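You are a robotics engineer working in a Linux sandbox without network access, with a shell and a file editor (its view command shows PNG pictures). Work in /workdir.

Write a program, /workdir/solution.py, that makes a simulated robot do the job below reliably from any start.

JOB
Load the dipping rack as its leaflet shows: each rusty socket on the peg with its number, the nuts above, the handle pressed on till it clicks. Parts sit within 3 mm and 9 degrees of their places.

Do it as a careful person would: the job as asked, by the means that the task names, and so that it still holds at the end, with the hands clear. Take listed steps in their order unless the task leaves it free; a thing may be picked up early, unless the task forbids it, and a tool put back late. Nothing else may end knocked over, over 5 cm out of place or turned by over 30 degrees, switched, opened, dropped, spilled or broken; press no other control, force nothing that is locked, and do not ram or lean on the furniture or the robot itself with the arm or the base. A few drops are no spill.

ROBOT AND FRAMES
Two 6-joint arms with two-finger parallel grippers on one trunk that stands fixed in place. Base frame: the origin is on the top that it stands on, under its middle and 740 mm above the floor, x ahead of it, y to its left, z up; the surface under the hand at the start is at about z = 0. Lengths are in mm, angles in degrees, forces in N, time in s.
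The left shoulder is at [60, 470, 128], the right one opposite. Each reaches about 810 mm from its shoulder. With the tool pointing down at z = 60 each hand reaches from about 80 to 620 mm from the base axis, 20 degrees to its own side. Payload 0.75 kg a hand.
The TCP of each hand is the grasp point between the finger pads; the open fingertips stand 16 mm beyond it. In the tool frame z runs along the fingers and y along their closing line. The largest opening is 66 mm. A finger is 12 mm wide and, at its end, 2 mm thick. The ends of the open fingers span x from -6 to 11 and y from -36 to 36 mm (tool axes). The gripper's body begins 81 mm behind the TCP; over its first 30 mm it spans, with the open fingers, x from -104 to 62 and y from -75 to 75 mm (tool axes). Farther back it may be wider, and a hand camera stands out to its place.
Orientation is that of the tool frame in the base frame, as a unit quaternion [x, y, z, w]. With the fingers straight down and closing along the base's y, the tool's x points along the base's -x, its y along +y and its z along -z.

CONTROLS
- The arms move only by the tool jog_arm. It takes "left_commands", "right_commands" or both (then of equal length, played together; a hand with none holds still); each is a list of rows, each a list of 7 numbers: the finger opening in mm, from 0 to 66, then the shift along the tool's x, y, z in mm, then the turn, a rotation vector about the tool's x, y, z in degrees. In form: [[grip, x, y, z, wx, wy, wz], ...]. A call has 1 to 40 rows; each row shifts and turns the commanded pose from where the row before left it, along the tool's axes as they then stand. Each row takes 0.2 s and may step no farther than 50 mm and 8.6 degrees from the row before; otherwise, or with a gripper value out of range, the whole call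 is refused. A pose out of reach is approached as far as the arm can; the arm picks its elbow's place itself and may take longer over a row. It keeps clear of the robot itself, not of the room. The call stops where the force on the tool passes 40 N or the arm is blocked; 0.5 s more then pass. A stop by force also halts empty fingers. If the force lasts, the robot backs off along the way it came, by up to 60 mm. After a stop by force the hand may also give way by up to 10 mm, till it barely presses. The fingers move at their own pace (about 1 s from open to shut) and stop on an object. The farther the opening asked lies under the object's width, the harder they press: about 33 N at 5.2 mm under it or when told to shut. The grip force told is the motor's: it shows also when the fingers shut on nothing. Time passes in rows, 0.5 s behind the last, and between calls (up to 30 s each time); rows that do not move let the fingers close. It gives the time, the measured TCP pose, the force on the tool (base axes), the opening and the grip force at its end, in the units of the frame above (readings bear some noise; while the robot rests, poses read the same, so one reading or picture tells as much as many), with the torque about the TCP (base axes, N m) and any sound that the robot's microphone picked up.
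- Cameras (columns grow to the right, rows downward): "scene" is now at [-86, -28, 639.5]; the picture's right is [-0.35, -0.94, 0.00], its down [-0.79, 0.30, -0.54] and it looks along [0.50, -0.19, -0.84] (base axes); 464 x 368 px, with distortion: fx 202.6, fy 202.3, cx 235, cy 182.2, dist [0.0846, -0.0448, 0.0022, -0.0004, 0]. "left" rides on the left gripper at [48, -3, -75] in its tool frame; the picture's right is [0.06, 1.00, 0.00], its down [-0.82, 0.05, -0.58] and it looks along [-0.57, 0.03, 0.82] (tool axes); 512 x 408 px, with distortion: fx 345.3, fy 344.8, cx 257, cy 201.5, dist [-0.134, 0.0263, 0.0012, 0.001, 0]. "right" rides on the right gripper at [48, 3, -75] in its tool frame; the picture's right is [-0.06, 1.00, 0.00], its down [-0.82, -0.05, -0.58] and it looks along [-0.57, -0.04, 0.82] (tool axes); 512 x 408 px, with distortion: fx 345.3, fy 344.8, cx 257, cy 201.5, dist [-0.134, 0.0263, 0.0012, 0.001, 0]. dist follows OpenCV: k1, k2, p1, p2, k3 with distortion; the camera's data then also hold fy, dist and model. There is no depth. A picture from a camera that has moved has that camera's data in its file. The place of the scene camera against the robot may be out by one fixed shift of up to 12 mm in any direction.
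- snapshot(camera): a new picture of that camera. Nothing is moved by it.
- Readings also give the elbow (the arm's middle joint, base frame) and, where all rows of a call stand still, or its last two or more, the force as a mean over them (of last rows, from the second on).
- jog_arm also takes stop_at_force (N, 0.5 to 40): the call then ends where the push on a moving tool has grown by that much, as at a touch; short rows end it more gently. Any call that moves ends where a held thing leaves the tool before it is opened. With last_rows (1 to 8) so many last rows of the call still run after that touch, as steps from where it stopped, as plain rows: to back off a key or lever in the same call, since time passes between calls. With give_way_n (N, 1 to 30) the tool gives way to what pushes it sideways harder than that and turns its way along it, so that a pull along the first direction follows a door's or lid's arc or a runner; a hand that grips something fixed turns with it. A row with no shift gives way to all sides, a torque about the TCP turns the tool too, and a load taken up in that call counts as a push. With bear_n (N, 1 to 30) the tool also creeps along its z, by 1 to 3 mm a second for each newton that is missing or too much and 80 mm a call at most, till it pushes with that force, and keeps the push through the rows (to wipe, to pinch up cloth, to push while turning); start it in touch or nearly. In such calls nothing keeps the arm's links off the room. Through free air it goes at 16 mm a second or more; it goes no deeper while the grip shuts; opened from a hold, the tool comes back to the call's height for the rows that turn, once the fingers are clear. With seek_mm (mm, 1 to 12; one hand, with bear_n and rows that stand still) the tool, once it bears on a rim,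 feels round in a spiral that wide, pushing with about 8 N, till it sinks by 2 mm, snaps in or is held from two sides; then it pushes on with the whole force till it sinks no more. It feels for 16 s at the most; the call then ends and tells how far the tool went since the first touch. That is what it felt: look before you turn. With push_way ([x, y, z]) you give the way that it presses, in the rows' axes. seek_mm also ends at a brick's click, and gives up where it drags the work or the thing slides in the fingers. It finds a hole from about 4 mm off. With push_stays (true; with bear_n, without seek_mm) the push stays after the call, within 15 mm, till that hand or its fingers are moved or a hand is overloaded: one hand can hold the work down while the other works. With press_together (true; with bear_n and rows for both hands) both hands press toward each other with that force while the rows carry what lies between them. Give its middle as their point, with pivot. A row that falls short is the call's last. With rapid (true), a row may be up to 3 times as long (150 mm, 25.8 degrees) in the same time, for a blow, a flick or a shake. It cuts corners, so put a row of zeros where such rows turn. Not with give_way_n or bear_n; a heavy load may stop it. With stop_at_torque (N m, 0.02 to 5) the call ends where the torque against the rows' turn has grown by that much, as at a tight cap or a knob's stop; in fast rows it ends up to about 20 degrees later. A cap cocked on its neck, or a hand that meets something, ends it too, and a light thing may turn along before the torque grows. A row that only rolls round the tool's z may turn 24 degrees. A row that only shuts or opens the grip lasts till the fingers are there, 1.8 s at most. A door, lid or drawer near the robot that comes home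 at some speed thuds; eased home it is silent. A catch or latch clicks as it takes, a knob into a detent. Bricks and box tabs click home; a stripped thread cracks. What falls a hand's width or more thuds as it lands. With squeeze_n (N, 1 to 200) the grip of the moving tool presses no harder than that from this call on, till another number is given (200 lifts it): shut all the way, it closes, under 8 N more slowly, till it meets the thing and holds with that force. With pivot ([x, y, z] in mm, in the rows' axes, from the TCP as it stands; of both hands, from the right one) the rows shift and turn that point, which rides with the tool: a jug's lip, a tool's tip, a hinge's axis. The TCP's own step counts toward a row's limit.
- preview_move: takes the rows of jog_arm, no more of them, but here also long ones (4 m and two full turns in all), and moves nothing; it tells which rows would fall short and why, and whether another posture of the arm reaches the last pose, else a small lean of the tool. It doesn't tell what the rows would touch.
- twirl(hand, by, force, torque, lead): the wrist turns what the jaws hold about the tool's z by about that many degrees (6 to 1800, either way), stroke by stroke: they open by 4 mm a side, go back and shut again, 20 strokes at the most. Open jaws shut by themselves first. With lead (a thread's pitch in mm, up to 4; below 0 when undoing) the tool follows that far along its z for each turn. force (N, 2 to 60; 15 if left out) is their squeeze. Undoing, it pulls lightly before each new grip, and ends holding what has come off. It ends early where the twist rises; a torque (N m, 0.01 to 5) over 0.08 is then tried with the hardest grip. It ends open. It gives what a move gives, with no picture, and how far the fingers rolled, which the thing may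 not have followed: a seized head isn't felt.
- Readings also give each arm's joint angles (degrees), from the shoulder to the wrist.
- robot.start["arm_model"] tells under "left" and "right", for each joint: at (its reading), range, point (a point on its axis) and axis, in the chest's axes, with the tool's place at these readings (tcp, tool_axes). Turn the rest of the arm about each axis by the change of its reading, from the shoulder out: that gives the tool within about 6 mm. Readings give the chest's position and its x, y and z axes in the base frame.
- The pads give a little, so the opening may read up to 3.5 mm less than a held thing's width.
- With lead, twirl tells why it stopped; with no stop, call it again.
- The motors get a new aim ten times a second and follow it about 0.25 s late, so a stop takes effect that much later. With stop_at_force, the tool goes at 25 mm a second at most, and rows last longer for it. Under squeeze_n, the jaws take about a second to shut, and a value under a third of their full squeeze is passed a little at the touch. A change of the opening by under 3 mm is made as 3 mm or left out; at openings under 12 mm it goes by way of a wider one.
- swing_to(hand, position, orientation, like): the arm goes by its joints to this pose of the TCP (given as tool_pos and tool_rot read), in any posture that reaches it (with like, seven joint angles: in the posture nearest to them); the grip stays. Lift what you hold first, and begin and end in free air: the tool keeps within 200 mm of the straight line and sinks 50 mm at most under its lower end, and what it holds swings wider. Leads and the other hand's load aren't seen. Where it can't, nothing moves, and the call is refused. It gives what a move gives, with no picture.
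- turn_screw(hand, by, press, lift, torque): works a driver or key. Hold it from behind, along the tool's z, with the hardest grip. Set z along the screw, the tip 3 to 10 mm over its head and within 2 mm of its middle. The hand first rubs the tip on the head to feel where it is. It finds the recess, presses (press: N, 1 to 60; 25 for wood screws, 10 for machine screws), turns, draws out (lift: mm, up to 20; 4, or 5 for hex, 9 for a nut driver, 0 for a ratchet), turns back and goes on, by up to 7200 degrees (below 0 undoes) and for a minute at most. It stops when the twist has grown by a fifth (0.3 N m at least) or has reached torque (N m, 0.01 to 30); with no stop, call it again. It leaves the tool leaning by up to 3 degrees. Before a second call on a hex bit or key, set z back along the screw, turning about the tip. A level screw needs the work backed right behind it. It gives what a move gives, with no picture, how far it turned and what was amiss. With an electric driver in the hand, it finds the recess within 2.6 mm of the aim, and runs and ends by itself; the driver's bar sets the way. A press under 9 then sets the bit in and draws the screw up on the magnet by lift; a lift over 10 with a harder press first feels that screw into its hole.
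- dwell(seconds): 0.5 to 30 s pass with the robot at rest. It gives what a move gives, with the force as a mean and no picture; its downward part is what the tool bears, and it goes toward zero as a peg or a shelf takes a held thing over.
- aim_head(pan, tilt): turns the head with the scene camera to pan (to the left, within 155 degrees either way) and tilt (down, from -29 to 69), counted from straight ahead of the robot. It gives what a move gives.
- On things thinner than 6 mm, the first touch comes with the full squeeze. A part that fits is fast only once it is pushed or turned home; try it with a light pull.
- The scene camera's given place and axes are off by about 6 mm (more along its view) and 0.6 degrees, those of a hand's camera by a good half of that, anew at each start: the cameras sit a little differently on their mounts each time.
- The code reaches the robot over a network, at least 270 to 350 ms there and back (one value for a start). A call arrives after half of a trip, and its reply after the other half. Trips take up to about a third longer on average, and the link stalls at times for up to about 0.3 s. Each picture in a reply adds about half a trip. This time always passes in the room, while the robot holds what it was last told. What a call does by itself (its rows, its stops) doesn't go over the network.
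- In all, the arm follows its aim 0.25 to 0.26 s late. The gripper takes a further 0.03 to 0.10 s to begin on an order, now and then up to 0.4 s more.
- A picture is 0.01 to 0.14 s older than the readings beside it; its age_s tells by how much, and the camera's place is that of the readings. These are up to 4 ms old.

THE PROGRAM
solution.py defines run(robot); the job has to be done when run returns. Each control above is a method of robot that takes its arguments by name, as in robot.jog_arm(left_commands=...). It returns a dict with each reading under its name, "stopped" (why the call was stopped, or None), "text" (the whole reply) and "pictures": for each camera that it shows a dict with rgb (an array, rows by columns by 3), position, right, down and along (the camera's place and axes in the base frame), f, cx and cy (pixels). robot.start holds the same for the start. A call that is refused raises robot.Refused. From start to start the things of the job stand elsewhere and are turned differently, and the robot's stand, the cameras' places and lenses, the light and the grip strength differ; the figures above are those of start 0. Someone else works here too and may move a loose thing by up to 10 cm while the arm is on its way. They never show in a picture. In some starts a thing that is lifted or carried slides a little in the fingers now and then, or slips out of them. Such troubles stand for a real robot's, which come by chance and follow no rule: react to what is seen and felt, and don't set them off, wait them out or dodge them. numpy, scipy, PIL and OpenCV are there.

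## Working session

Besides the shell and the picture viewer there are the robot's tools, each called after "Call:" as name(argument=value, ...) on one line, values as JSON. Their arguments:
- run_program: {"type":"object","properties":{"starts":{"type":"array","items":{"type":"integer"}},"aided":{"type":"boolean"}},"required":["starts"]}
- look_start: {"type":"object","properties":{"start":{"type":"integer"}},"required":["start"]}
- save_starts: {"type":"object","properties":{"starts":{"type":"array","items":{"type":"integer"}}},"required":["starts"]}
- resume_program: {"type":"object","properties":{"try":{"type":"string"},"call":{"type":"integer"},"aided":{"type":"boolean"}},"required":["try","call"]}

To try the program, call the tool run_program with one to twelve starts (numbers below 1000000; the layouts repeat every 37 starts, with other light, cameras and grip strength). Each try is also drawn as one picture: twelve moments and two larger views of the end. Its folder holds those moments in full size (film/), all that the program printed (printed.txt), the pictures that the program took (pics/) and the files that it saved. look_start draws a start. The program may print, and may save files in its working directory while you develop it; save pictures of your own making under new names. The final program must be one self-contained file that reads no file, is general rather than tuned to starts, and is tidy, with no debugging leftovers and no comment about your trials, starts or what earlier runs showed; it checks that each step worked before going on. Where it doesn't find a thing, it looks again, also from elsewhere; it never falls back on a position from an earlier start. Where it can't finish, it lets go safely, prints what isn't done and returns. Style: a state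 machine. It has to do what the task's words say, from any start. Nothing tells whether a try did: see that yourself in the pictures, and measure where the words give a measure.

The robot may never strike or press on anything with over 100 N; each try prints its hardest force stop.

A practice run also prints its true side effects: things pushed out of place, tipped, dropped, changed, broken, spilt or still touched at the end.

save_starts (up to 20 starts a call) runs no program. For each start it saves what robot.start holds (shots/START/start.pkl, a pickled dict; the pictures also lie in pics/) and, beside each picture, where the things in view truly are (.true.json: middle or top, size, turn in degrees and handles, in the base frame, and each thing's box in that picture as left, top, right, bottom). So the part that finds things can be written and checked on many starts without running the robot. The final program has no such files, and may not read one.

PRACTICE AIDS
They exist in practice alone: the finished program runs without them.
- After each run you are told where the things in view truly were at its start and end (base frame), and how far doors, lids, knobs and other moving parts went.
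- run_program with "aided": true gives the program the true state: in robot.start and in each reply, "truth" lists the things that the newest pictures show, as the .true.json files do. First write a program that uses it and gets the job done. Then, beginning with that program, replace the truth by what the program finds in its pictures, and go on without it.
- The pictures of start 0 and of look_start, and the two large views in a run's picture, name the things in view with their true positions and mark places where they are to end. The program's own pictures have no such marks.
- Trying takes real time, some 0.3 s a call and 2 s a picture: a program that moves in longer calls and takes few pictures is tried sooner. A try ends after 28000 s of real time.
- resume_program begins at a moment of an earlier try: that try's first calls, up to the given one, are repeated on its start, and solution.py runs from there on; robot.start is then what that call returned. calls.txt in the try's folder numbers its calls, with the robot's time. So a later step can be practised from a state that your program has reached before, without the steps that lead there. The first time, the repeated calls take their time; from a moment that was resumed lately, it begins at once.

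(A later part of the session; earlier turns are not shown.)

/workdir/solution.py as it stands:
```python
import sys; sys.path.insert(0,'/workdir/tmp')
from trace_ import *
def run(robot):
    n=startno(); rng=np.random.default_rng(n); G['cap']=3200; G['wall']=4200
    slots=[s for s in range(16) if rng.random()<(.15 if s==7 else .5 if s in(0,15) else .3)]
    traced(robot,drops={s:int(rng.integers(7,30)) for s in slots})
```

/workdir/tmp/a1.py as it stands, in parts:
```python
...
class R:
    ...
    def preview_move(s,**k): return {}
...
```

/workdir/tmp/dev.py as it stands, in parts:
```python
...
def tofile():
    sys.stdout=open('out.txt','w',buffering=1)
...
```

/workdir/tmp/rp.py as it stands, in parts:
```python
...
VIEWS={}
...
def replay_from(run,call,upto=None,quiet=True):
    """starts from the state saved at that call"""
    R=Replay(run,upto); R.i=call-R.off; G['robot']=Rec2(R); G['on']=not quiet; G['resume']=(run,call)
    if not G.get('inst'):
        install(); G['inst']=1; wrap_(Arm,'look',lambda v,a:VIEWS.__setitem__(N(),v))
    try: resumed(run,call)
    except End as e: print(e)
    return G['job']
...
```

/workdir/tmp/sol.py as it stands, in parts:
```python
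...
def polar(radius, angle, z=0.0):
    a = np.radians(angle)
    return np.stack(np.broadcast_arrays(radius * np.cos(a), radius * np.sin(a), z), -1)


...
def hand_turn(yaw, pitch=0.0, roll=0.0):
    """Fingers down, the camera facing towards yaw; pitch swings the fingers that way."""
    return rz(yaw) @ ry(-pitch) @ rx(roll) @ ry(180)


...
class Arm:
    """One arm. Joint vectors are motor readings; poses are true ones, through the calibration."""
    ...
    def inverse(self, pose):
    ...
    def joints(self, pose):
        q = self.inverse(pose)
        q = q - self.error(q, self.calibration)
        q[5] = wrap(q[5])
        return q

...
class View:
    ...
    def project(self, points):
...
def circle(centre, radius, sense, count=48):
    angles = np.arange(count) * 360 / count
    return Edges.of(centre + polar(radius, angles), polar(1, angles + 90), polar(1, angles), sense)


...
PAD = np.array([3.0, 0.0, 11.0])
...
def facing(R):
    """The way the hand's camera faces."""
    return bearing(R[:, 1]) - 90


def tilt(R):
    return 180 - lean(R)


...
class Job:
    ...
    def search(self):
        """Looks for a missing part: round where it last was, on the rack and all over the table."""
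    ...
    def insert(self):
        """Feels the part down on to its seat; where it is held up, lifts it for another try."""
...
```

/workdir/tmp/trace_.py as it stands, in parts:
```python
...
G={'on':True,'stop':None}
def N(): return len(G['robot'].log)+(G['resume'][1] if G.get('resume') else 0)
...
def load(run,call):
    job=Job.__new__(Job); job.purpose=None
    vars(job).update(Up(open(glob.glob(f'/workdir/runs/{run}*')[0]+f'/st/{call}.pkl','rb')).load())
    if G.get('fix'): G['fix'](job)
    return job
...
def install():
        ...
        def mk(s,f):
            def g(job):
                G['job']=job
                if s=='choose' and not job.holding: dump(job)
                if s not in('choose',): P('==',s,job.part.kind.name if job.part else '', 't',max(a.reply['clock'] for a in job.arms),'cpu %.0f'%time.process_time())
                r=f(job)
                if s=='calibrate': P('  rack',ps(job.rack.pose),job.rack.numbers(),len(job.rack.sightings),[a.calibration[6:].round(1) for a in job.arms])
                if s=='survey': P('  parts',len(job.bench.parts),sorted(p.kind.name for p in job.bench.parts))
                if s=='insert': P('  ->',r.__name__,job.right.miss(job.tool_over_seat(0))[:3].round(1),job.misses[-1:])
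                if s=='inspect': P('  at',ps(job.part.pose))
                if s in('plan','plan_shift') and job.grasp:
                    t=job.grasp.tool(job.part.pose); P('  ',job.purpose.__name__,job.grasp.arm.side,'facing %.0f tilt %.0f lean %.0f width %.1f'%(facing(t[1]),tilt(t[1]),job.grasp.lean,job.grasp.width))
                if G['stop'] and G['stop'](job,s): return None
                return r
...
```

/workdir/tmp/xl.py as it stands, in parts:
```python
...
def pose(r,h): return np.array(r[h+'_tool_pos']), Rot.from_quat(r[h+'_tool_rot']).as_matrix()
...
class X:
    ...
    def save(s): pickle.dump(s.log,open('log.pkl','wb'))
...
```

View /workdir/runs/026_start37/film/11_456s.png

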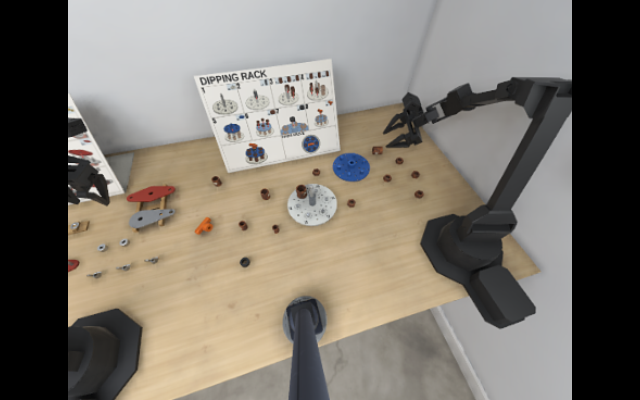

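```bash
cd /workdir/tmp; sed -n '/== search socket 17/,$p' ../runs/026_start42/out.txt | head -24; ls ../runs/026_start42/st; sed -n '/cannot be taken/,$p' ../runs/026_start52/out.txt | head -14;  ls ../runs/026_start52/st | sort -n | tail -5
```

```text
[374] == search socket 17 t 497.2 cpu 29
[378] == inspect socket 17 t 505.3 cpu 30
[382]   at [58.7 22.9 11.8] lean 90.0 hd -145.2
[382] == plan socket 17 t 514.2 cpu 31
[382] == plan_shift socket 17 t 514.2 cpu 31
Setback: the socket 17 cannot be taken where it is
[385] == recover socket 17 t 514.2 cpu 31
[386] == inspect socket 17 t 517.3 cpu 31
[389]   at [58.3 22.8 11.6] lean 90.0 hd -175.4
[389] == plan socket 17 t 519.6 cpu 31
[389] == plan_shift socket 17 t 519.6 cpu 31
Setback: the socket 17 cannot be taken where it is
[392] == recover socket 17 t 519.6 cpu 31
[393] == inspect socket 17 t 522.7 cpu 31
[396]   at [58.5 22.7 11.8] lean 90.0 hd -160.2
[396] == plan socket 17 t 524.4 cpu 32
[396] == plan_shift socket 17 t 524.4 cpu 32
Setback: the socket 17 cannot be taken where it is
[399] == recover socket 17 t 524.4 cpu 32
[400] == inspect socket 17 t 527.5 cpu 32
[403]   at [58.1 22.8 11.6] lean 90.0 hd -145.3
[403] == plan socket 17 t 529.2 cpu 32
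[403] == plan_shift socket 17 t 529.2 cpu 32
Setback: the socket 17 cannot be taken where it is
116.pkl
148.pkl
212.pkl
317.pkl
374.pkl
378.pkl
386.pkl
393.pkl
400.pkl
407.pkl
414.pkl
421.pkl
428.pkl
435.pkl
442.pkl
449.pkl
456.pkl
72.pkl
Setback: the nut cannot be taken where it is
[924] == recover nut t 1346.7 cpu 57
[925] == inspect nut t 1353.9 cpu 57
[928]   at [ 189.5 -465.4   -0.7] lean 0.0 hd 64.5
[928] == plan nut t 1356.2 cpu 58
[928] == plan_shift nut t 1356.2 cpu 58
Setback: the nut cannot be taken where it is
[942] == recover nut t 1356.2 cpu 58
[943] == inspect nut t 1363.6 cpu 58
[946]   at [ 189.6 -465.5   -0.4] lean 0.0 hd 4.6
[946] == plan nut t 1365.9 cpu 58
[946] == plan_shift nut t 1365.9 cpu 58
Setback: the nut cannot be taken where it is
[960] == recover nut t 1365.9 cpu 59
1064.pkl
1082.pkl
1100.pkl
1117.pkl
1135.pkl
```

```bash
cd /workdir/tmp; ls ../runs/026_start42/film ../runs/026_start52/film | tr '\n' ' '; python - <<'E'
from PIL import Image
import glob
ims=[Image.open(sorted(glob.glob(f'/workdir/runs/026_start{n}/film/*.png'))[-1]) for n in (42,52)]
W=Image.new('RGB',(1020,400))
for i,im in enumerate(ims): W.paste(im.crop((65,0,575,400)),(510*i,0))
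W.save('m.png')
E
```

```text
../runs/026_start42/film: 00_0s.png 01_29s.png 02_62s.png 03_87s.png 04_112s.png 05_141s.png 06_188s.png 07_238s.png 08_293s.png 09_364s.png 10_476s.png 11_579s.png  ../runs/026_start52/film: 00_0s.png 01_52s.png 02_103s.png 03_146s.png 04_227s.png 05_350s.png 06_538s.png 07_700s.png 08_869s.png 09_1016s.png 10_1256s.png 11_1485s.png 
```

View /workdir/tmp/m.png

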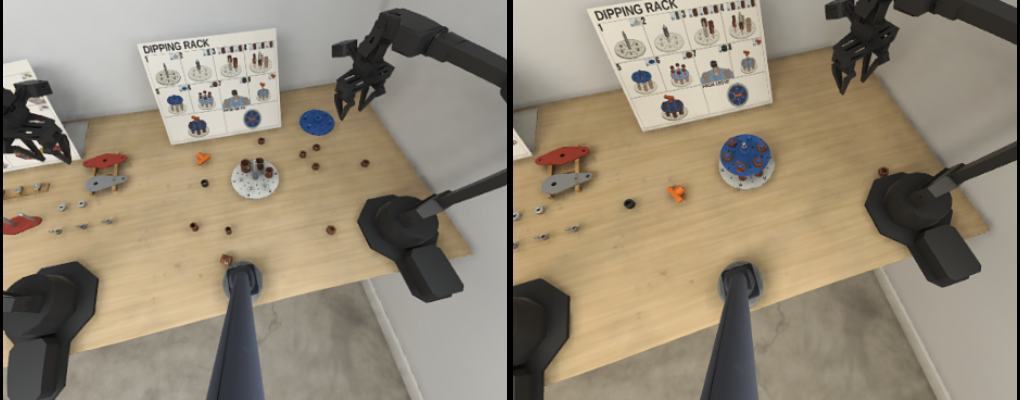

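```bash
cd /workdir/tmp; cat > a2.py <<'E'
from rp import *
o=Arm.allows
def al(s,poses,gap):
    n=N(); r=o(s,poses,gap)
    if N()>n:
        t=poses[min(1,len(poses)-1)]
        print('ALLOWS',r,s.side,t[0].round(),'facing %.0f tilt %.0f'%(facing(t[1]),tilt(t[1])),'z',t[1][:,2].round(2),s.joints(t).round(0),{k:v for k,v in G['robot'].log[-1][2].items() if 'short' in k or 'posture' in k})
    return r
Arm.allows=al
job=replay_from('026_start52',925,942,quiet=False)
E
python a2.py 2>&1 | cut -c1-420
```

```text
[925] == inspect nut t 1353.9 cpu 1
ALLOWS True right [ 237. -386.   67.] facing -118 tilt 20 z [-0.16 -0.3  -0.94] [ 34.  -9. 136.  -9.  75. 158.] {}
[928]   at [ 189.5 -465.4   -0.7] lean 0.0 hd 64.5
[928] == plan nut t 1356.2 cpu 1
[928] == plan_shift nut t 1356.2 cpu 1
ALLOWS False right [ 197. -469.   16.] facing -25 tilt 36 z [-0.53  0.25 -0.81] [-12.   3. 142.  10.  74.   9.] {'right hand would fall short': "row 20 (row 20: the arm would meet the robot's body; short by 48.0 mm and 0.0 degrees; no clear posture reaches the last pose from here)"}
ALLOWS False right [ 197. -460.   16.] facing 35 tilt 36 z [-0.48 -0.33 -0.81] [ 17.   3. 143.  -9.  73.  -9.] {'right hand would fall short': "row 19, 20, 21 (row 19: the arm would meet the robot's body; short by 5.0 mm and 0.0 degrees; no clear posture reaches the last pose from here)"}
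ALLOWS False right [ 198. -465.   16.] facing 5 tilt 36 z [-0.59 -0.05 -0.81] [  3.   4. 140.   0.  75.  -0.] {'right hand would fall short': "row 21 (row 21: the arm would meet the robot's body; short by 36.0 mm and 0.0 degrees; no clear posture reaches the last pose from here; it does with the tool turned by [1.0, -15.0, 0.0] degrees about the base axes)"}
ALLOWS False right [ 198. -467.   16.] facing -10 tilt 36 z [-0.58  0.11 -0.81] [ -5.   4. 141.   5.  74.   4.] {'right hand would fall short': "row 20, 21 (row 20: the arm would meet the robot's body; short by 27.0 mm and 0.0 degrees; no clear posture reaches the last pose from here)"}
ALLOWS False right [ 198. -462.   16.] facing 20 tilt 36 z [-0.55 -0.2  -0.81] [ 10.   4. 141.  -5.  74.  -5.] {'right hand would fall short': "row 20, 21 (row 20: the arm would meet the robot's body; short by 29.0 mm and 0.0 degrees; no clear posture reaches the last pose from here)"}
ALLOWS False right [ 196. -471.   16.] facing -40 tilt 36 z [-0.45  0.38 -0.81] [-20.   2. 144.  14.  72.  13.] {'right hand would fall short': "row 19, 20, 21 (row 19: the arm would meet the robot's body; short by 12.0 mm and 0.0 degrees; no clear posture reaches the last pose from here)"}
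ALLOWS False right [ 195. -459.   16.] facing 50 tilt 36 z [-0.38 -0.45 -0.81] [ 25.   1. 145. -14.  72. -14.] {'right hand would fall short': "row 19, 20, 21 (row 19: the arm would meet the robot's body; short by 16.0 mm and 0.0 degrees; no clear posture reaches the last pose from here)"}
ALLOWS False right [ 193. -457.   16.] facing 65 tilt 36 z [-0.25 -0.53 -0.81] [ 32.  -1. 148. -19.  70. -18.] {'right hand would fall short': "row 19, 20, 21 (row 19: the arm would meet the robot's body; short by 26.0 mm and 0.0 degrees; no clear posture reaches the last pose from here)"}
ALLOWS False right [ 193. -463.   20.] facing -145 tilt 36 z [-0.48 -0.33 -0.81] [ 17.   1. 143. -10.  74. 170.] {'right hand would fall short': "row 19, 20 (row 19: the arm would meet the robot's body; short by 5.0 mm and 0.0 degrees; no clear posture reaches the last pose from here)"}
ALLOWS False right [ 193. -467.   20.] facing -205 tilt 36 z [-0.53  0.25 -0.81] [ -12.    2.  143.   10.   74. -171.] {'right hand would fall short': "row 20, 21 (row 20: the arm would meet the robot's body; short by 47.0 mm and 0.0 degrees; no clear posture reaches the last pose from here)"}
ALLOWS False right [ 192. -462.   20.] facing -130 tilt 36 z [-0.38 -0.45 -0.81] [ 24.  -0. 146. -14.  72. 166.] {'right hand would fall short': "row 19, 20 (row 19: the arm would meet the robot's body; short by 16.0 mm and 0.0 degrees; no clear posture reaches the last pose from here)"}
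ALLOWS False right [ 193. -468.   20.] facing -220 tilt 36 z [-0.45  0.38 -0.81] [ -19.    0.  145.   15.   73. -166.] {'right hand would fall short': "row 19, 20, 21 (row 19: the arm would meet the robot's body; short by 12.0 mm and 0.0 degrees; no clear posture reaches the last pose from here)"}
ALLOWS False right [ 191. -462.   20.] facing -115 tilt 36 z [-0.25 -0.53 -0.81] [ 31.  -2. 149. -19.  70. 162.] {'right hand would fall short': "row 19, 20 (row 19: the arm would meet the robot's body; short by 26.0 mm and 0.0 degrees; no clear posture reaches the last pose from here)"}
ALLOWS False right [ 191. -457.   16.] facing 80 tilt 36 z [-0.11 -0.58 -0.81] [ 39.  -4. 152. -24.  67. -22.] {'right hand would fall short': "row 18, 19, 20, 21 (row 18: the arm would meet the robot's body; short by 5.0 mm and 0.0 degrees; no clear posture reaches the last pose from here)"}
Setback: the nut cannot be taken where it is
[942] == recover nut t 1356.2 cpu 1
end at 942 jog_arm
```

```bash
cd /workdir; ls -d runs/02[2-4]*; for d in runs/02[2-4]*; do echo == $d; cat $d/solution.py | head -50; head -c 5000 $d/printed.txt; done
```

```text
runs/022_start15
runs/023_start15
runs/024_start15
== runs/022_start15
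import sys; sys.path.insert(0,'/workdir/tmp')
from dev import *
from sol import *
def run(robot):
    arm=Arm(robot,'right'); n=0
    p=np.array([179.,-465,10]); b=bearing(p-arm.shoulder); why=set()
    for pitch in (-60,-50,-40,-30,-20,-10,0,10,20,30,40,50,60):
        line=''
        for yaw in range(-180,180,20):
            R=hand_turn(b+yaw,pitch); tool=(p-R@PAD,R)
            if arm.margin(tool)<-3 or apply(tool,HAND_BODY)[:,2].min()<5: line+=' . '; continue
            res=''
            for pose in (tool,(tool[0]+[-5,0,-5],R)):
                way=np.linspace(arm.aim,arm.joints(pose),20); n+=1
                s=robot.preview_move(**arm.rows(way,36)).get('right hand would fall short','')
                ok='19' not in s.split('(')[0]; res+='O' if ok else 'x'
                if not ok: why.add(s.split('(',1)[1][:150]); break
            line+=res.ljust(2)+('!' if arm.margin(tool)<0 else ' ')
        print('%4d'%pitch,line)
    print(n); print(*list(why)[:8],sep='\n')
 -60  .  .  .  .  .  .  .  .  .  .  .  .  .  .  .  .  .  . 
 -50  .  .  .  .  .  .  .  .  .  .  .  .  .  .  .  .  .  . 
 -40  .  .  .  . x  x  x  OO OO OO OO OO x  x  x   .  .  . 
 -30  .  .  .  .  . x  x  Ox OO OO OO OO x  x   .  .  .  . 
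 -20  .  .  .  .  .  .  . x  OO OO OO x   .  .  .  .  .  . 
 -10  .  .  .  .  .  .  .  .  .  .  .  .  .  .  .  .  .  . 
   0  .  .  .  .  .  .  .  .  .  .  .  .  .  .  .  .  .  . 
  10  .  .  .  .  .  .  .  .  .  .  .  .  .  .  .  .  .  . 
  20  . Ox x ! .  .  .  .  .  .  .  .  .  .  .  .  . x !x  
  30  . OO!x  x  x   .  .  .  .  .  .  .  .  . x  x  x  OO!
  40  .  . Ox x  x  x   .  .  .  .  .  .  . x  x  x  Ox  . 
  50  .  . Ox!x  x  x   .  .  .  .  .  .  . x  x  x  Ox! . 
  60  .  .  .  .  .  .  .  .  .  .  .  .  .  .  .  .  .  . 
73
row 18: the arm would meet the robot's body; short by 12.0 mm and 4.0 degrees; no clear posture reaches the last pose from here)
row 18: the arm would meet the robot's body; short by 11.0 mm and 2.0 degrees; no clear posture reaches the last pose from here)
row 19: the arm would meet the robot's body; short by 12.0 mm and 2.0 degrees; no clear posture reaches the last pose from here)
row 17: the arm would meet the robot's body; short by 9.0 mm and 3.0 degrees; no clear posture reaches the last pose from here)
row 17: the arm would meet the robot's body; short by 8.0 mm and 3.0 degrees; no clear posture reaches the last pose from here)
row 18: the arm would meet the robot's body; short by 6.0 mm and 1.0 degrees; no clear posture reaches the last pose from here)
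row 17: the arm would meet the robot's body; short by 8.0 mm and 2.0 degrees; no clear posture reaches the last pose from here)
row 19: the arm would meet the robot's body; short by 11.0 mm and 2.0 degrees; no clear posture reaches the last pose from here)
== runs/023_start15
import sys,re; sys.path.insert(0,'/workdir/tmp')
from dev import *
from sol import *
def run(robot):
    arm=Arm(robot,'right')
    def limit(b,yaw,pitch,gap,z=10,roll=0):
        R=hand_turn(b+yaw,pitch,roll); rs=np.linspace(174,90,29); way=[]
        for r in rs:
            t=(arm.shoulder*[1,1,0]+polar(r,b,z)-R@PAD,R); way.append(arm.inverse(t))
        way=list(np.linspace(arm.aim,way[0],12)[1:-1])+way
        s=robot.preview_move(**arm.rows(way,gap)).get('right hand would fall short','')
        if not s: return ' <90'
        rows=[int(v) for v in re.findall(r'\d+',s.split('(')[0])]; k=39
        while k in rows: k-=1
        return '%4d'%(rs[max(k-11,0)])+('b' if 'body' in s else 'j')
    for b in (0,60):
      for gap in (30,44):
        print('bearing',b,'gap',gap,'yaws -90 -60 -30 0 30 60 90')
        for pitch in (-24,-36,-48): print(pitch,*[limit(b,y,pitch,gap) for y in (-90,-60,-30,0,30,60,90)])
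    print('z',*[limit(0,30,-36,30,z) for z in (5,10,15,20,30,45,60)])
    print('b',*[limit(b,0,-36,30) for b in range(-45,106,15)])
    print('gap',*[limit(0,0,-36,g) for g in (0,15,30,50,66)])
    print('roll',*[limit(0,90,0,30,10,r) for r in (-45,-30,30,45)])
bearing 0 gap 30 yaws -90 -60 -30 0 30 60 90
-24  174b   90b   90b   90b   90b   90b  174b
-36  174b   90b   90b   90b   90b   90b  174b
-48  174b   90b   90b   90b   90b   90b  174b
bearing 0 gap 44 yaws -90 -60 -30 0 30 60 90
-24  174b   90b   90b   90b   90b   90b  174b
-36  174b   90b   90b   90b   90b   90b  174b
-48  174b   90b   90b   90b   90b   90b  174b
bearing 60 gap 30 yaws -90 -60 -30 0 30 60 90
-24   90b   90b   90b   90b  120b  144b  168b
-36   90b   90b   90b   90b  114b  138b  168b
-48   90b   90b   90b   90b  105b  132b  165b
bearing 60 gap 44 yaws -90 -60 -30 0 30 60 90
-24   90b   90b   90b   90b  120b  144b  168b
-36   90b   90b   90b   90b  114b  138b  168b
-48   90b   90b   90b   90b  105b  132b  165b
z   90b   90b   90b   90b   90b   90b   90b
b  105b  105b   90b   90b   90b   90b   90b   90b   90b  102b  102b
gap   90b   90b   90b   90b   90b
roll  174b  174b  138b  132b
== runs/024_start15
import sys,re; sys.path.insert(0,'/workdir/tmp')
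from dev import *
from sol import *
LOG=[]
def run(robot):
    arm=Arm(robot,'right')
    def limit(b,yaw,pitch,gap,z=10,roll=0):
        R=hand_turn(b+yaw,pitch,roll); rs=np.linspace(174,90,29); way=[]
        for r in rs:
            t=(arm.shoulder*[1,1,0]+polar(r,b,z)-R@PAD,R); way.append(arm.inverse(t))
        way=list(np.linspace(arm.aim,way[0],12)[1:-1])+way
        s=robot.preview_move(**arm.rows(way,gap)).get('right hand would fall short','')
        LOG.append(((b,yaw,pitch,gap,z,roll),s,way))
        if not s: return ' <90'
        rows=[int(v) for v in re.findall(r'\d+',s.split('(')[0])]; k=39
        while k in rows: k-=1
        return '%4d'%(rs[max(k-11,0)])+('b' if 'body' in s else 'j')
    for b in (0,30,60):
        for pitch in (-24,-36,-48):
            for y in (-60,-30,0,30,60): limit(b,y,pitch,36)
    for z in (5,20,40,60): limit(0,30,-36,36,z)
    for g in (0,20,66): limit(0,30,-36,g)
    for y in (150,-150): limit(0,y,36,36)
    pickle.dump(LOG,open('x.pkl','wb'))
```

```bash
cd /workdir; python - <<'E'
import pickle,re,numpy as np
L=pickle.load(open('runs/024_start15/x.pkl','rb'))
rs=np.linspace(174,90,29)
for k,s,way in L:
    rows=[int(v) for v in re.findall(r'\d+',s.split('(')[0])]
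    print(k,[int(rs[r-11]) if r>10 else -r for r in rows][:8], s.split('(',1)[1][7:90] if s else '')
E
```

```text
(0, -60, -24, 36, 10, 0) [156, 150, 141, 138, 135, 126, 120, 114]  the arm would meet the robot's body; short by 3.0 mm and 0.0 degrees; no clear pos
(0, -30, -24, 36, 10, 0) [126, 120, 114, 105, 96, 93]  the arm would meet the robot's body; short by 4.0 mm and 0.0 degrees; no clear pos
(0, 0, -24, 36, 10, 0) [105, 96, 93]  the arm would meet the robot's body; short by 3.0 mm and 0.0 degrees; no clear pos
(0, 30, -24, 36, 10, 0) [126, 120, 114, 105, 96, 93]  the arm would meet the robot's body; short by 4.0 mm and 0.0 degrees; no clear pos
(0, 60, -24, 36, 10, 0) [156, 150, 141, 138, 135, 126, 120, 114]  the arm would meet the robot's body; short by 3.0 mm and 0.0 degrees; no clear pos
(0, -60, -36, 36, 10, 0) [141, 138, 135, 126, 120, 114, 105, 96]  the arm would meet the robot's body; short by 3.0 mm and 0.0 degrees; no clear pos
(0, -30, -36, 36, 10, 0) [120, 114, 105, 96, 93]  the arm would meet the robot's body; short by 3.0 mm and 0.0 degrees; no clear pos
(0, 0, -36, 36, 10, 0) [96, 93]  the arm would meet the robot's body; short by 3.0 mm and 0.0 degrees; no clear pos
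(0, 30, -36, 36, 10, 0) [120, 114, 105, 96, 93]  the arm would meet the robot's body; short by 3.0 mm and 0.0 degrees; no clear pos
(0, 60, -36, 36, 10, 0) [141, 138, 135, 126, 120, 114, 105, 96]  the arm would meet the robot's body; short by 3.0 mm and 0.0 degrees; no clear pos
(0, -60, -48, 36, 10, 0) [141, 138, 135, 126, 120, 114, 105, 96]  the arm would meet the robot's body; short by 3.0 mm and 0.0 degrees; no clear pos
(0, -30, -48, 36, 10, 0) [114, 105, 96, 93]  the arm would meet the robot's body; short by 4.0 mm and 0.0 degrees; no clear pos
(0, 0, -48, 36, 10, 0) [93]  the arm would meet the robot's body; short by 3.0 mm and 0.0 degrees; no clear pos
(0, 30, -48, 36, 10, 0) [114, 105, 96, 93]  the arm would meet the robot's body; short by 4.0 mm and 0.0 degrees; no clear pos
(0, 60, -48, 36, 10, 0) [138, 135, 126, 120, 114, 105, 96, 93]  the arm would meet the robot's body; short by 4.0 mm and 0.0 degrees; no clear pos
(30, -60, -24, 36, 10, 0) [153, 150, 141, 138, 135, 129, 126, 120]  the arm would meet the robot's body; short by 3.0 mm and 0.0 degrees; no clear pos
(30, -30, -24, 36, 10, 0) [120, 114, 111, 105, 99, 96]  the arm would meet the robot's body; short by 3.0 mm and 0.0 degrees; no clear pos
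(30, 0, -24, 36, 10, 0) [96]  the arm would meet the robot's body; short by 4.0 mm and 0.0 degrees; no clear pos
(30, 30, -24, 36, 10, 0) [126, 120, 114, 111, 105, 99, 96]  the arm would meet the robot's body; short by 4.0 mm and 0.0 degrees; no clear pos
(30, 60, -24, 36, 10, 0) [156, 153, 150, 147, 144, 141, 138, 135]  the arm would meet the robot's body; short by 4.0 mm and 0.0 degrees; no clear pos
(30, -60, -36, 36, 10, 0) [141, 138, 135, 129, 126, 120, 114, 111]  the arm would meet the robot's body; short by 3.0 mm and 0.0 degrees; no clear pos
(30, -30, -36, 36, 10, 0) [114, 111, 105, 96]  the arm would meet the robot's body; short by 4.0 mm and 0.0 degrees; no clear pos
(30, 0, -36, 36, 10, 0) [99, 96]  the arm would meet the robot's body; short by 3.0 mm and 0.0 degrees; no clear pos
(30, 30, -36, 36, 10, 0) [120, 114, 111, 105, 96]  the arm would meet the robot's body; short by 3.0 mm and 0.0 degrees; no clear pos
(30, 60, -36, 36, 10, 0) [144, 141, 138, 135, 132, 129, 126, 123]  the arm would meet the robot's body; short by 5.0 mm and 0.0 degrees; no clear pos
(30, -60, -48, 36, 10, 0) [138, 135, 129, 126, 120, 114, 111, 105]  the arm would meet the robot's body; short by 3.0 mm and 0.0 degrees; no clear pos
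(30, -30, -48, 36, 10, 0) [105, 96]  the arm would meet the robot's body; short by 3.0 mm and 0.0 degrees; no clear pos
(30, 0, -48, 36, 10, 0) [] 
(30, 30, -48, 36, 10, 0) [114, 111, 105, 96]  the arm would meet the robot's body; short by 4.0 mm and 0.0 degrees; no clear pos
(30, 60, -48, 36, 10, 0) [141, 138, 135, 132, 129, 126, 123, 120]  the arm would meet the robot's body; short by 4.0 mm and 0.0 degrees; no clear pos
(60, -60, -24, 36, 10, 0) [153, 150, 144, 141, 135, 129, 126, 123]  the arm would meet the robot's body; short by 4.0 mm and 0.0 degrees; no clear pos
(60, -30, -24, 36, 10, 0) [129, 126, 123, 120, 114, 111, 105, 99]  the arm would meet the robot's body; short by 3.0 mm and 0.0 degrees; no clear pos
(60, 0, -24, 36, 10, 0) [105, 99, 96]  the arm would meet the robot's body; short by 3.0 mm and 0.0 degrees; no clear pos
(60, 30, -24, 36, 10, 0) [117, 114, 111, 108, 105, 102, 99, 96]  the arm would meet the robot's body; short by 5.0 mm and 0.0 degrees; no clear pos
(60, 60, -24, 36, 10, 0) [141, 138, 135, 132, 129, 126, 123, 120]  the arm would meet the robot's body; short by 4.0 mm and 0.0 degrees; no clear pos
(60, -60, -36, 36, 10, 0) [144, 141, 135, 129, 126, 123, 120, 114]  the arm would meet the robot's body; short by 3.0 mm and 0.0 degrees; no clear pos
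(60, -30, -36, 36, 10, 0) [123, 120, 114, 111, 105, 99, 96]  the arm would meet the robot's body; short by 3.0 mm and 0.0 degrees; no clear pos
(60, 0, -36, 36, 10, 0) [99, 96]  the arm would meet the robot's body; short by 3.0 mm and 0.0 degrees; no clear pos
(60, 30, -36, 36, 10, 0) [111, 108, 105, 102, 99, 96, 93, 90]  the arm would meet the robot's body; short by 3.0 mm and 0.0 degrees; no clear pos
(60, 60, -36, 36, 10, 0) [135, 132, 129, 126, 123, 120, 117, 114]  the arm would meet the robot's body; short by 4.0 mm and 0.0 degrees; no clear pos
(60, -60, -48, 36, 10, 0) [141, 135, 129, 126, 123, 120, 114, 111]  the arm would meet the robot's body; short by 3.0 mm and 0.0 degrees; no clear pos
(60, -30, -48, 36, 10, 0) [114, 111, 105, 99, 96]  the arm would meet the robot's body; short by 3.0 mm and 0.0 degrees; no clear pos
(60, 0, -48, 36, 10, 0) [96]  the arm would meet the robot's body; short by 4.0 mm and 0.0 degrees; no clear pos
(60, 30, -48, 36, 10, 0) [102, 99, 96, 93, 90]  the arm would meet the robot's body; short by 6.0 mm and 0.0 degrees; no clear pos
(60, 60, -48, 36, 10, 0) [129, 126, 123, 120, 117, 114, 111, 108]  the arm would meet the robot's body; short by 3.0 mm and 0.0 degrees; no clear pos
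(0, 30, -36, 36, 5, 0) [120, 114, 105, 96, 93]  the arm would meet the robot's body; short by 3.0 mm and 0.0 degrees; no clear pos
(0, 30, -36, 36, 20, 0) [120, 114, 105, 96, 93]  the arm would meet the robot's body; short by 3.0 mm and 0.0 degrees; no clear pos
(0, 30, -36, 36, 40, 0) [126, 120, 114, 105, 96, 93]  the arm would meet the robot's body; short by 4.0 mm and 0.0 degrees; no clear pos
(0, 30, -36, 36, 60, 0) [126, 120, 114, 105, 96, 93]  the arm would meet the robot's body; short by 4.0 mm and 0.0 degrees; no clear pos
(0, 30, -36, 0, 10, 0) [120, 114, 105, 96, 93]  the arm would meet the robot's body; short by 3.0 mm and 0.0 degrees; no clear pos
(0, 30, -36, 20, 10, 0) [120, 114, 105, 96, 93]  the arm would meet the robot's body; short by 3.0 mm and 0.0 degrees; no clear pos
(0, 30, -36, 66, 10, 0) [120, 114, 105, 96, 93]  the arm would meet the robot's body; short by 3.0 mm and 0.0 degrees; no clear pos
(0, 150, 36, 36, 10, 0) [126, 123, 120, 117, 114, 111, 108, 105]  the arm would meet the robot's body; short by 4.0 mm and 0.0 degrees; no clear pos
(0, -150, 36, 36, 10, 0) [123, 120, 117, 114, 111, 108, 105, 102]  the arm would meet the robot's body; short by 5.0 mm and 0.0 degrees; no clear pos
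```

```bash
cd /workdir/tmp; python rp.py 026_start52 928,946,964,982 2 1
```

```text
(no output)
```

View /workdir/tmp/m.png

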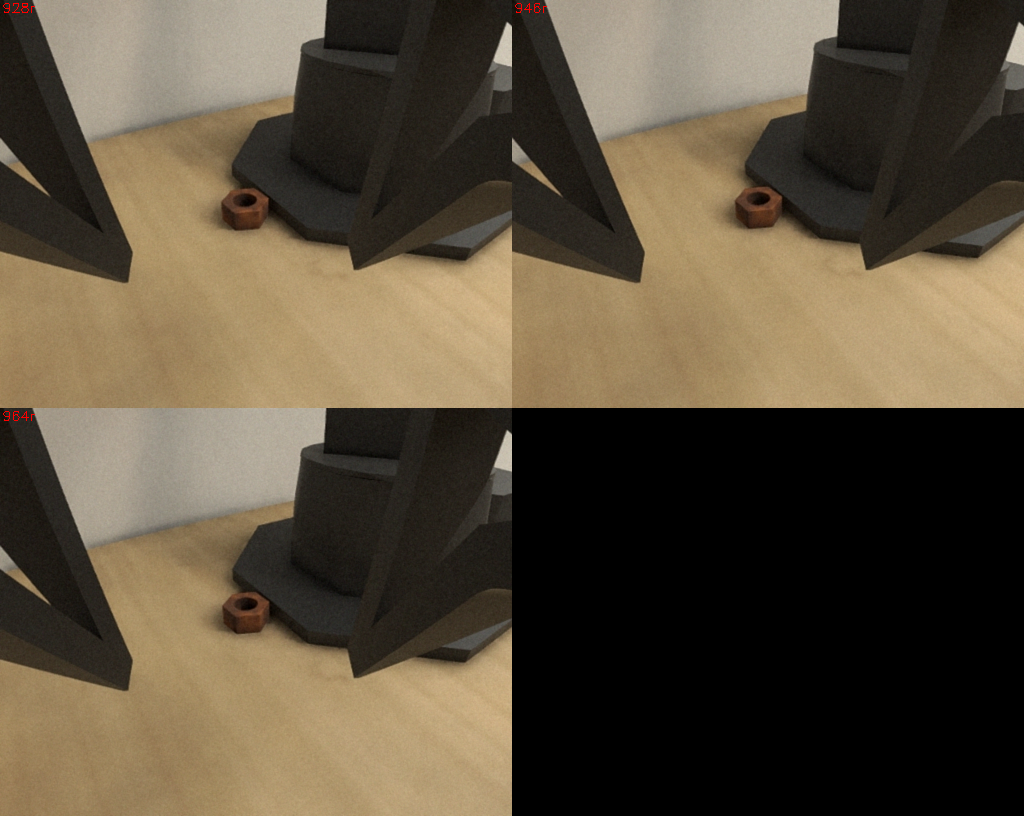

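```bash
cd /workdir; ls runs/026_start52/pics | tail -3; ls runs/026_start52; tail -5 runs/026_start52/printed.txt | cut -c1-300; python - <<'E'
import json,glob
for f in glob.glob('shots/15/pics/*scene*.true.json'):
    for t in json.load(open(f)): 
        if 'nut' in str(t): print(str(t)[:200])
E
cat tmp/dev.py
```

```text
974_right.png
991_right.json
991_right.png
calls.txt
code.py
drops.json
film
film.png
log.pkl
out.txt
pics
printed.txt
resume.json
solution.py
st
import sys,os,pickle,numpy as np
np.set_printoptions(precision=2,suppress=True,linewidth=170)
def startno(): return int(os.getcwd().split('start')[-1].split('_')[0])
class Rec:
    """records all calls and replies"""
    def __init__(s,robot): s.__dict__.update(robot=robot,log=[],start=robot.start,Refused=robot.Refused)
    def __getattr__(s,n):
        def f(**kw):
            r=getattr(s.robot,n)(**kw); s.log.append((n,kw,r)); return r
        return f
def tofile():
    sys.stdout=open('out.txt','w',buffering=1)
import json,glob
from PIL import Image
def loadpic(path):
    d=json.load(open(path[:-4]+'.json')); d['rgb']=np.array(Image.open(path).convert('RGB')); return d
class Fake:
    def __init__(s,n): s.start=pickle.load(open(f'/workdir/shots/{n%37}/start.pkl','rb')); s.next=None
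    def snapshot(s,camera): return {'pictures':{camera:s.next}}
def strip(log): return [(n,kw,{k:v for k,v in r.items() if k!='pictures'}) for n,kw,r in log]
```

```bash
cd /workdir; ls shots/15 shots/15/pics; python - <<'E'
import json,glob
for f in glob.glob('shots/15/**/*.true.json',recursive=True):
    d=json.load(open(f))
    d=d if isinstance(d,list) else d.get('things',d)
    for t in d: 
        if 'nut' in str(t): print(str(t)[:200])
E
grep -n "  at \|inspect nut" runs/026_start52/out.txt | tail -32 | grep " at "; grep "rack \[" runs/026_start52/out.txt | head -2
cat > solution.py <<'E'
import sys,re; sys.path.insert(0,'/workdir/tmp')
from dev import *
from sol import *
def run(robot):
    tofile()
    arms={s:Arm(robot,s) for s in('right','left')}
    def limit(side,c,b,yaw,pitch,gap,z=10,roll=0,far=230,near=60):
        arm=arms[side]
        R=hand_turn(b+yaw,pitch,roll)
        T=lambda r:(np.r_[c,0]+polar(r,b,z)-R@PAD,R)
        way=list(np.linspace(arm.aim,arm.inverse(T(far)),16)[1:])
        rs=np.arange(far,near-1,-10.)[1:]
        rows=arm.rows(way,gap); key=side+'_commands'
        rows[key]+=[[gap,*map(float,R.T@polar(-10,b)),0,0,0] for r in rs]
        s=robot.preview_move(**rows).get(side+' hand would fall short','')
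        if not s: return '  ok'
        m=re.search(r'\(row (\d+): (.*); short by ([\d.]+) mm',s)
        k=int(m[1])
        if k<=15: return '  ?'+m[2][4]
        return '%4.0f'%(rs[k-16]+float(m[3]))+('b' if 'body' in m[2] else 'j')
    S=(60,-470)
    for gap in (0,34,66):
        print('gap',gap,'z',[ (z,limit('right',S,0,0,-36,gap,z)) for z in (5,10,20,30,45,60,80)])
    for pitch in (-12,-24,-36,-48,-60):
        print('pitch',pitch,[(y,limit('right',S,0,y,pitch,34)) for y in (0,20,40,60,90,180)],[(z,limit('right',S,0,0,pitch,34,z)) for z in (30,60)])
    for pitch in (24,36,48): print('pitch',pitch,[(y,limit('right',S,0,y,pitch,34)) for y in (120,140,160)])
    for b in (-30,22,45,67,90): print('b',b,[(z,limit('right',S,b,0,-36,34,z)) for z in (10,60)])
    for roll in(-45,-30,30,45): print('roll',roll,[(y,limit('right',S,0,y,0,34,10,roll)) for y in (90,-90)])
    for side,b in (('right',20),('right',-30),('left',20),('left',70)):
      for pitch in (0,-20,-40):
        print('pole',side,b,pitch,[(y,limit(side,(0,0),b,y,pitch,34,10,0,200,20)) for y in (-60,-30,0,30,60)])
E
```

```text
shots/15:
pics
start.pkl

shots/15/pics:
000_left.json
000_left.png
000_left.true.json
000_right.json
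000_right.png
000_right.true.json
000_scene.json
000_scene.png
000_scene.true.json
{'name': 'big rusty nut', 'centre': [134.0, -247.0, 7.0], 'size': [24.0, 28.0, 13.0], 'yaw': -157.0, 'tilt': 0, 'foot_top_z': [0.0, 13.0], 'box': [273, 202, 283, 212]}
{'name': 'big rusty nut', 'centre': [293.0, -292.0, 7.0], 'size': [24.0, 28.0, 13.0], 'yaw': -137.0, 'tilt': 0, 'foot_top_z': [0.0, 13.0], 'box': [266, 159, 274, 167]}
{'name': 'big rusty nut', 'centre': [304.0, -363.0, 7.0], 'size': [24.0, 28.0, 13.0], 'yaw': -122.0, 'tilt': 0, 'foot_top_z': [0.0, 13.0], 'box': [283, 151, 291, 159]}
{'name': 'big rusty nut', 'centre': [137.0, 47.0, 7.0], 'size': [24.0, 28.0, 13.0], 'yaw': 54.0, 'tilt': 0, 'foot_top_z': [0.0, 13.0], 'box': [179, 233, 190, 243]}
{'name': 'big rusty nut', 'centre': [454.0, -425.0, 7.0], 'size': [24.0, 28.0, 13.0], 'yaw': 77.0, 'tilt': 0, 'foot_top_z': [0.0, 13.0], 'box': [280, 118, 288, 126]}
{'name': 'big rusty nut', 'centre': [179.0, -465.0, 7.0], 'size': [24.0, 28.0, 13.0], 'yaw': 5.0, 'tilt': 0, 'foot_top_z': [0.0, 13.0], 'box': [327, 171, 337, 179]}
{'name': 'big rusty nut', 'centre': [134.0, -247.0, 7.0], 'size': [24.0, 28.0, 13.0], 'yaw': -157.0, 'tilt': 0, 'foot_top_z': [0.0, 13.0]}
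{'name': 'big rusty nut', 'centre': [293.0, -292.0, 7.0], 'size': [24.0, 28.0, 13.0], 'yaw': -137.0, 'tilt': 0, 'foot_top_z': [0.0, 13.0], 'box': [111, 11, 146, 45]}
{'name': 'big rusty nut', 'centre': [304.0, -363.0, 7.0], 'size': [24.0, 28.0, 13.0], 'yaw': -122.0, 'tilt': 0, 'foot_top_z': [0.0, 13.0], 'box': [45, 32, 79, 63]}
{'name': 'big rusty nut', 'centre': [137.0, 47.0, 7.0], 'size': [24.0, 28.0, 13.0], 'yaw': 54.0, 'tilt': 0, 'foot_top_z': [0.0, 13.0]}
{'name': 'big rusty nut', 'centre': [454.0, -425.0, 7.0], 'size': [24.0, 28.0, 13.0], 'yaw': 77.0, 'tilt': 0, 'foot_top_z': [0.0, 13.0]}
{'name': 'big rusty nut', 'centre': [179.0, -465.0, 7.0], 'size': [24.0, 28.0, 13.0], 'yaw': 5.0, 'tilt': 0, 'foot_top_z': [0.0, 13.0]}
{'name': 'big rusty nut', 'centre': [134.0, -247.0, 7.0], 'size': [24.0, 28.0, 13.0], 'yaw': -157.0, 'tilt': 0, 'foot_top_z': [0.0, 13.0]}
{'name': 'big rusty nut', 'centre': [293.0, -292.0, 7.0], 'size': [24.0, 28.0, 13.0], 'yaw': -137.0, 'tilt': 0, 'foot_top_z': [0.0, 13.0]}
{'name': 'big rusty nut', 'centre': [304.0, -363.0, 7.0], 'size': [24.0, 28.0, 13.0], 'yaw': -122.0, 'tilt': 0, 'foot_top_z': [0.0, 13.0]}
{'name': 'big rusty nut', 'centre': [137.0, 47.0, 7.0], 'size': [24.0, 28.0, 13.0], 'yaw': 54.0, 'tilt': 0, 'foot_top_z': [0.0, 13.0]}
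{'name': 'big rusty nut', 'centre': [454.0, -425.0, 7.0], 'size': [24.0, 28.0, 13.0], 'yaw': 77.0, 'tilt': 0, 'foot_top_z': [0.0, 13.0]}
{'name': 'big rusty nut', 'centre': [179.0, -465.0, 7.0], 'size': [24.0, 28.0, 13.0], 'yaw': 5.0, 'tilt': 0, 'foot_top_z': [0.0, 13.0]}
424:[843]   at [ 465.1 -423.4   -0.4] lean 0.0 hd 17.3
451:[874]   at [ 435.1 -319.2   -0.4] lean 0.0 hd 5.3
472:[911]   at [ 189.8 -465.8   -0.3] lean 0.0 hd 5.0
478:[928]   at [ 189.5 -465.4   -0.7] lean 0.0 hd 64.5
484:[946]   at [ 189.6 -465.5   -0.4] lean 0.0 hd 4.6
490:[964]   at [ 189.7 -465.6   -0.5] lean 0.0 hd 5.1
496:[981]   at [ 189.9 -465.7   -0.6] lean 0.0 hd 64.5
502:[999]   at [ 189.8 -465.6   -0.5] lean 0.0 hd 4.9
508:[1017]   at [ 189.8 -465.4   -0.5] lean 0.0 hd 5.3
514:[1034]   at [ 190.  -465.6   -0.6] lean 0.0 hd 5.3
520:[1051]   at [ 189.9 -465.2   -0.3] lean 0.0 hd 5.6
526:[1067]   at [ 189.6 -465.4   -0.5] lean 0.0 hd 4.9
532:[1085]   at [ 189.8 -465.5   -0.5] lean 0.0 hd 5.1
538:[1103]   at [ 189.7 -465.7   -0.5] lean 0.0 hd 5.0
544:[1120]   at [ 189.5 -465.4   -0.6] lean 0.0 hd 4.9
550:[1138]   at [ 189.8 -465.5   -0.4] lean 0.0 hd 64.2
[30]   rack [327.8 -99.   10.9] lean 0.0 hd 0.3 [24, 12, 14, 17, 19, 22] 14 [array([ 0.7, -0. , -0.1, -0.8, -3.1, -0.5]), array([-0.7,  0.2, -0.4,  0.7, -1. ,  1.8])]
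[288]   DROP socket 19 at [220. -42.  69.] rack [327. -99.  11.] None
```

Call:
run_program(starts=[15])

```text
start 15: the program ran to its end; ended at 54 s after 148 calls; force stops 0; side effects: none; picture: runs/027_start15/film.png
truly, at the start (base frame, mm): rusty size twelve socket middle [438.0, 151.0, 13.0], turned -104.0 degrees; rusty size fourteen socket middle [498.0, 59.0, 14.0], turned -89.0 degrees; rusty size seventeen socket middle [429.0, 69.0, 15.0], turned 134.0 degrees; rusty size nineteen socket middle [114.0, 154.0, 16.0], turned 60.0 degrees; rusty size twenty-two socket middle [477.0, 204.0, 17.0], turned -10.0 degrees; rusty size twenty-four socket middle [133.0, -59.0, 18.0], turned 157.0 degrees; long grey tube middle [492.0, -105.0, 22.0], turned -23.0 degrees; blue peg deck middle [410.0, -306.0, 13.0], turned -93.0 degrees; big rusty nut middle [134.0, -247.0, 7.0], turned -157.0 degrees; big rusty nut middle [293.0, -292.0, 7.0], turned -137.0 degrees; big rusty nut middle [304.0, -363.0, 7.0], turned -122.0 degrees; big rusty nut middle [137.0, 47.0, 7.0], turned 54.0 degrees; big rusty nut middle [454.0, -425.0, 7.0], turned 77.0 degrees; big rusty nut middle [179.0, -465.0, 7.0], turned 5.0 degrees; short black collar middle [293.0, 227.0, 7.0], turned 39.0 degrees; orange lifting handle middle [288.0, 102.0, 12.0], turned -154.0 degrees
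truly, at the end (base frame, mm): rusty size twelve socket middle [438.0, 151.0, 13.0], turned -104.0 degrees; rusty size fourteen socket middle [498.0, 59.0, 14.0], turned -89.0 degrees; rusty size seventeen socket middle [429.0, 69.0, 15.0], turned 134.0 degrees; rusty size nineteen socket middle [114.0, 154.0, 16.0], turned 60.0 degrees; rusty size twenty-two socket middle [477.0, 204.0, 17.0], turned -10.0 degrees; rusty size twenty-four socket middle [133.0, -59.0, 18.0], turned 157.0 degrees; long grey tube middle [492.0, -105.0, 22.0], turned -23.0 degrees; blue peg deck middle [410.0, -306.0, 13.0], turned -93.0 degrees; big rusty nut middle [134.0, -247.0, 7.0], turned -157.0 degrees; big rusty nut middle [293.0, -292.0, 7.0], turned -137.0 degrees; big rusty nut middle [304.0, -363.0, 7.0], turned -122.0 degrees; big rusty nut middle [137.0, 47.0, 7.0], turned 54.0 degrees; big rusty nut middle [454.0, -425.0, 7.0], turned 77.0 degrees; big rusty nut middle [179.0, -465.0, 7.0], turned 5.0 degrees; short black collar middle [293.0, 227.0, 7.0], turned 39.0 degrees; orange lifting handle middle [288.0, 102.0, 12.0], turned -154.0 degrees
```

```bash
cd /workdir; cat runs/027_start15/out.txt
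```

```text
gap 0 z [(5, ' 104b'), (10, ' 106b'), (20, ' 110b'), (30, ' 117b'), (45, ' 118b'), (60, ' 120b'), (80, ' 120b')]
gap 34 z [(5, ' 104b'), (10, ' 106b'), (20, ' 110b'), (30, ' 117b'), (45, ' 118b'), (60, ' 120b'), (80, ' 120b')]
gap 66 z [(5, ' 104b'), (10, ' 106b'), (20, ' 110b'), (30, ' 117b'), (45, ' 118b'), (60, ' 120b'), (80, ' 120b')]
pitch -12 [(0, ' 121b'), (20, ' 135b'), (40, ' 154b'), (60, ' 165b'), (90, ' 168b'), (180, '  ?t')] [(30, ' 117b'), (60, ' 118b')]
pitch -24 [(0, ' 110b'), (20, ' 121b'), (40, ' 140b'), (60, ' 160b'), (90, ' 178b'), (180, '  ?a')] [(30, ' 116b'), (60, ' 118b')]
pitch -36 [(0, ' 106b'), (20, ' 118b'), (40, ' 134b'), (60, ' 150b'), (90, ' 177b'), (180, '  ?a')] [(30, ' 117b'), (60, ' 120b')]
pitch -48 [(0, ' 100b'), (20, ' 114b'), (40, ' 128b'), (60, ' 144b'), (90, ' 175b'), (180, '  ?a')] [(30, ' 118b'), (60, ' 118b')]
pitch -60 [(0, '  94b'), (20, ' 106b'), (40, ' 124b'), (60, ' 140b'), (90, ' 168b'), (180, '  ?a')] [(30, ' 118b'), (60, ' 118b')]
pitch 24 [(120, ' 164b'), (140, ' 147b'), (160, ' 129b')]
pitch 36 [(120, ' 155b'), (140, ' 138b'), (160, ' 124b')]
pitch 48 [(120, ' 147b'), (140, ' 134b'), (160, ' 120b')]
b -30 [(10, ' 107b'), (60, ' 121b')]
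b 22 [(10, ' 107b'), (60, ' 120b')]
b 45 [(10, ' 107b'), (60, ' 119b')]
b 67 [(10, ' 105b'), (60, ' 118b')]
b 90 [(10, ' 105b'), (60, ' 117b')]
roll -45 [(90, '  ?a'), (-90, ' 135b')]
roll -30 [(90, ' 228b'), (-90, ' 138b')]
roll 30 [(90, ' 138b'), (-90, ' 230b')]
roll 45 [(90, ' 136b'), (-90, '  ?a')]
pole right 20 0 [(-60, ' 100b'), (-30, '  76b'), (0, '  77b'), (30, '  75b'), (60, '  99b')]
pole right 20 -20 [(-60, '  91b'), (-30, '  ?a'), (0, '  ?a'), (30, '  ?a'), (60, '  ?a')]
pole right 20 -40 [(-60, '  84b'), (-30, '  ?a'), (0, '  ?a'), (30, '  ?a'), (60, '  ?a')]
pole right -30 0 [(-60, ' 101j'), (-30, '  78b'), (0, '  80b'), (30, '  76b'), (60, '  99b')]
pole right -30 -20 [(-60, '  91b'), (-30, '  67b'), (0, '  48b'), (30, '  65b'), (60, '  91b')]
pole right -30 -40 [(-60, '  87b'), (-30, '  60b'), (0, '  45b'), (30, '  60b'), (60, '  84b')]
pole left 20 0 [(-60, ' 100b'), (-30, '  77b'), (0, '  76b'), (30, '  80b'), (60, ' 100b')]
pole left 20 -20 [(-60, '  91b'), (-30, '  65b'), (0, '  49b'), (30, '  70b'), (60, '  91b')]
pole left 20 -40 [(-60, '  86b'), (-30, '  59b'), (0, '  47b'), (30, '  65b'), (60, '  87b')]
pole left 70 0 [(-60, ' 103b'), (-30, '  79b'), (0, '  80b'), (30, '  81b'), (60, ' 105b')]
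pole left 70 -20 [(-60, '  94b'), (-30, '  69b'), (0, '  50b'), (30, '  73b'), (60, '  95b')]
pole left 70 -40 [(-60, '  88b'), (-30, '  65b'), (0, '  48b'), (30, '  65b'), (60, '  90b')]
```

```bash
cd /workdir/tmp; cat > a3.py <<'E'
from rp import *
job=replay_from('026_start42',374,404,quiet=True)
print(list(VIEWS)); print(job.part.pose[1][:,2])
ims=[]
for c in list(VIEWS)[-4:]:
    v=VIEWS[c]; im=v.rgb.astype(np.uint8).copy()
    for r,z,col in ((50,0,(255,0,0)),(50,10,(0,255,0)),(40,60,(0,0,255)),(30,100,(255,255,0))):
        for p in v.project(polar(r,np.arange(0,360,6.),z)): cv2.circle(im,tuple(p.round().astype(int).tolist()),1,col,-1)
    ims.append(im[::-1,::-1])
Image.fromarray(np.vstack([np.hstack(ims[:2]),np.hstack(ims[2:])])).save('m.png')
E
python a3.py
```

```text
Setback: the socket 17 cannot be taken where it is
Setback: the socket 17 cannot be taken where it is
Setback: the socket 17 cannot be taken where it is
end at 404 preview_move
[378, 382, 389, 396, 403]
[0.43 0.9  0.  ]
```

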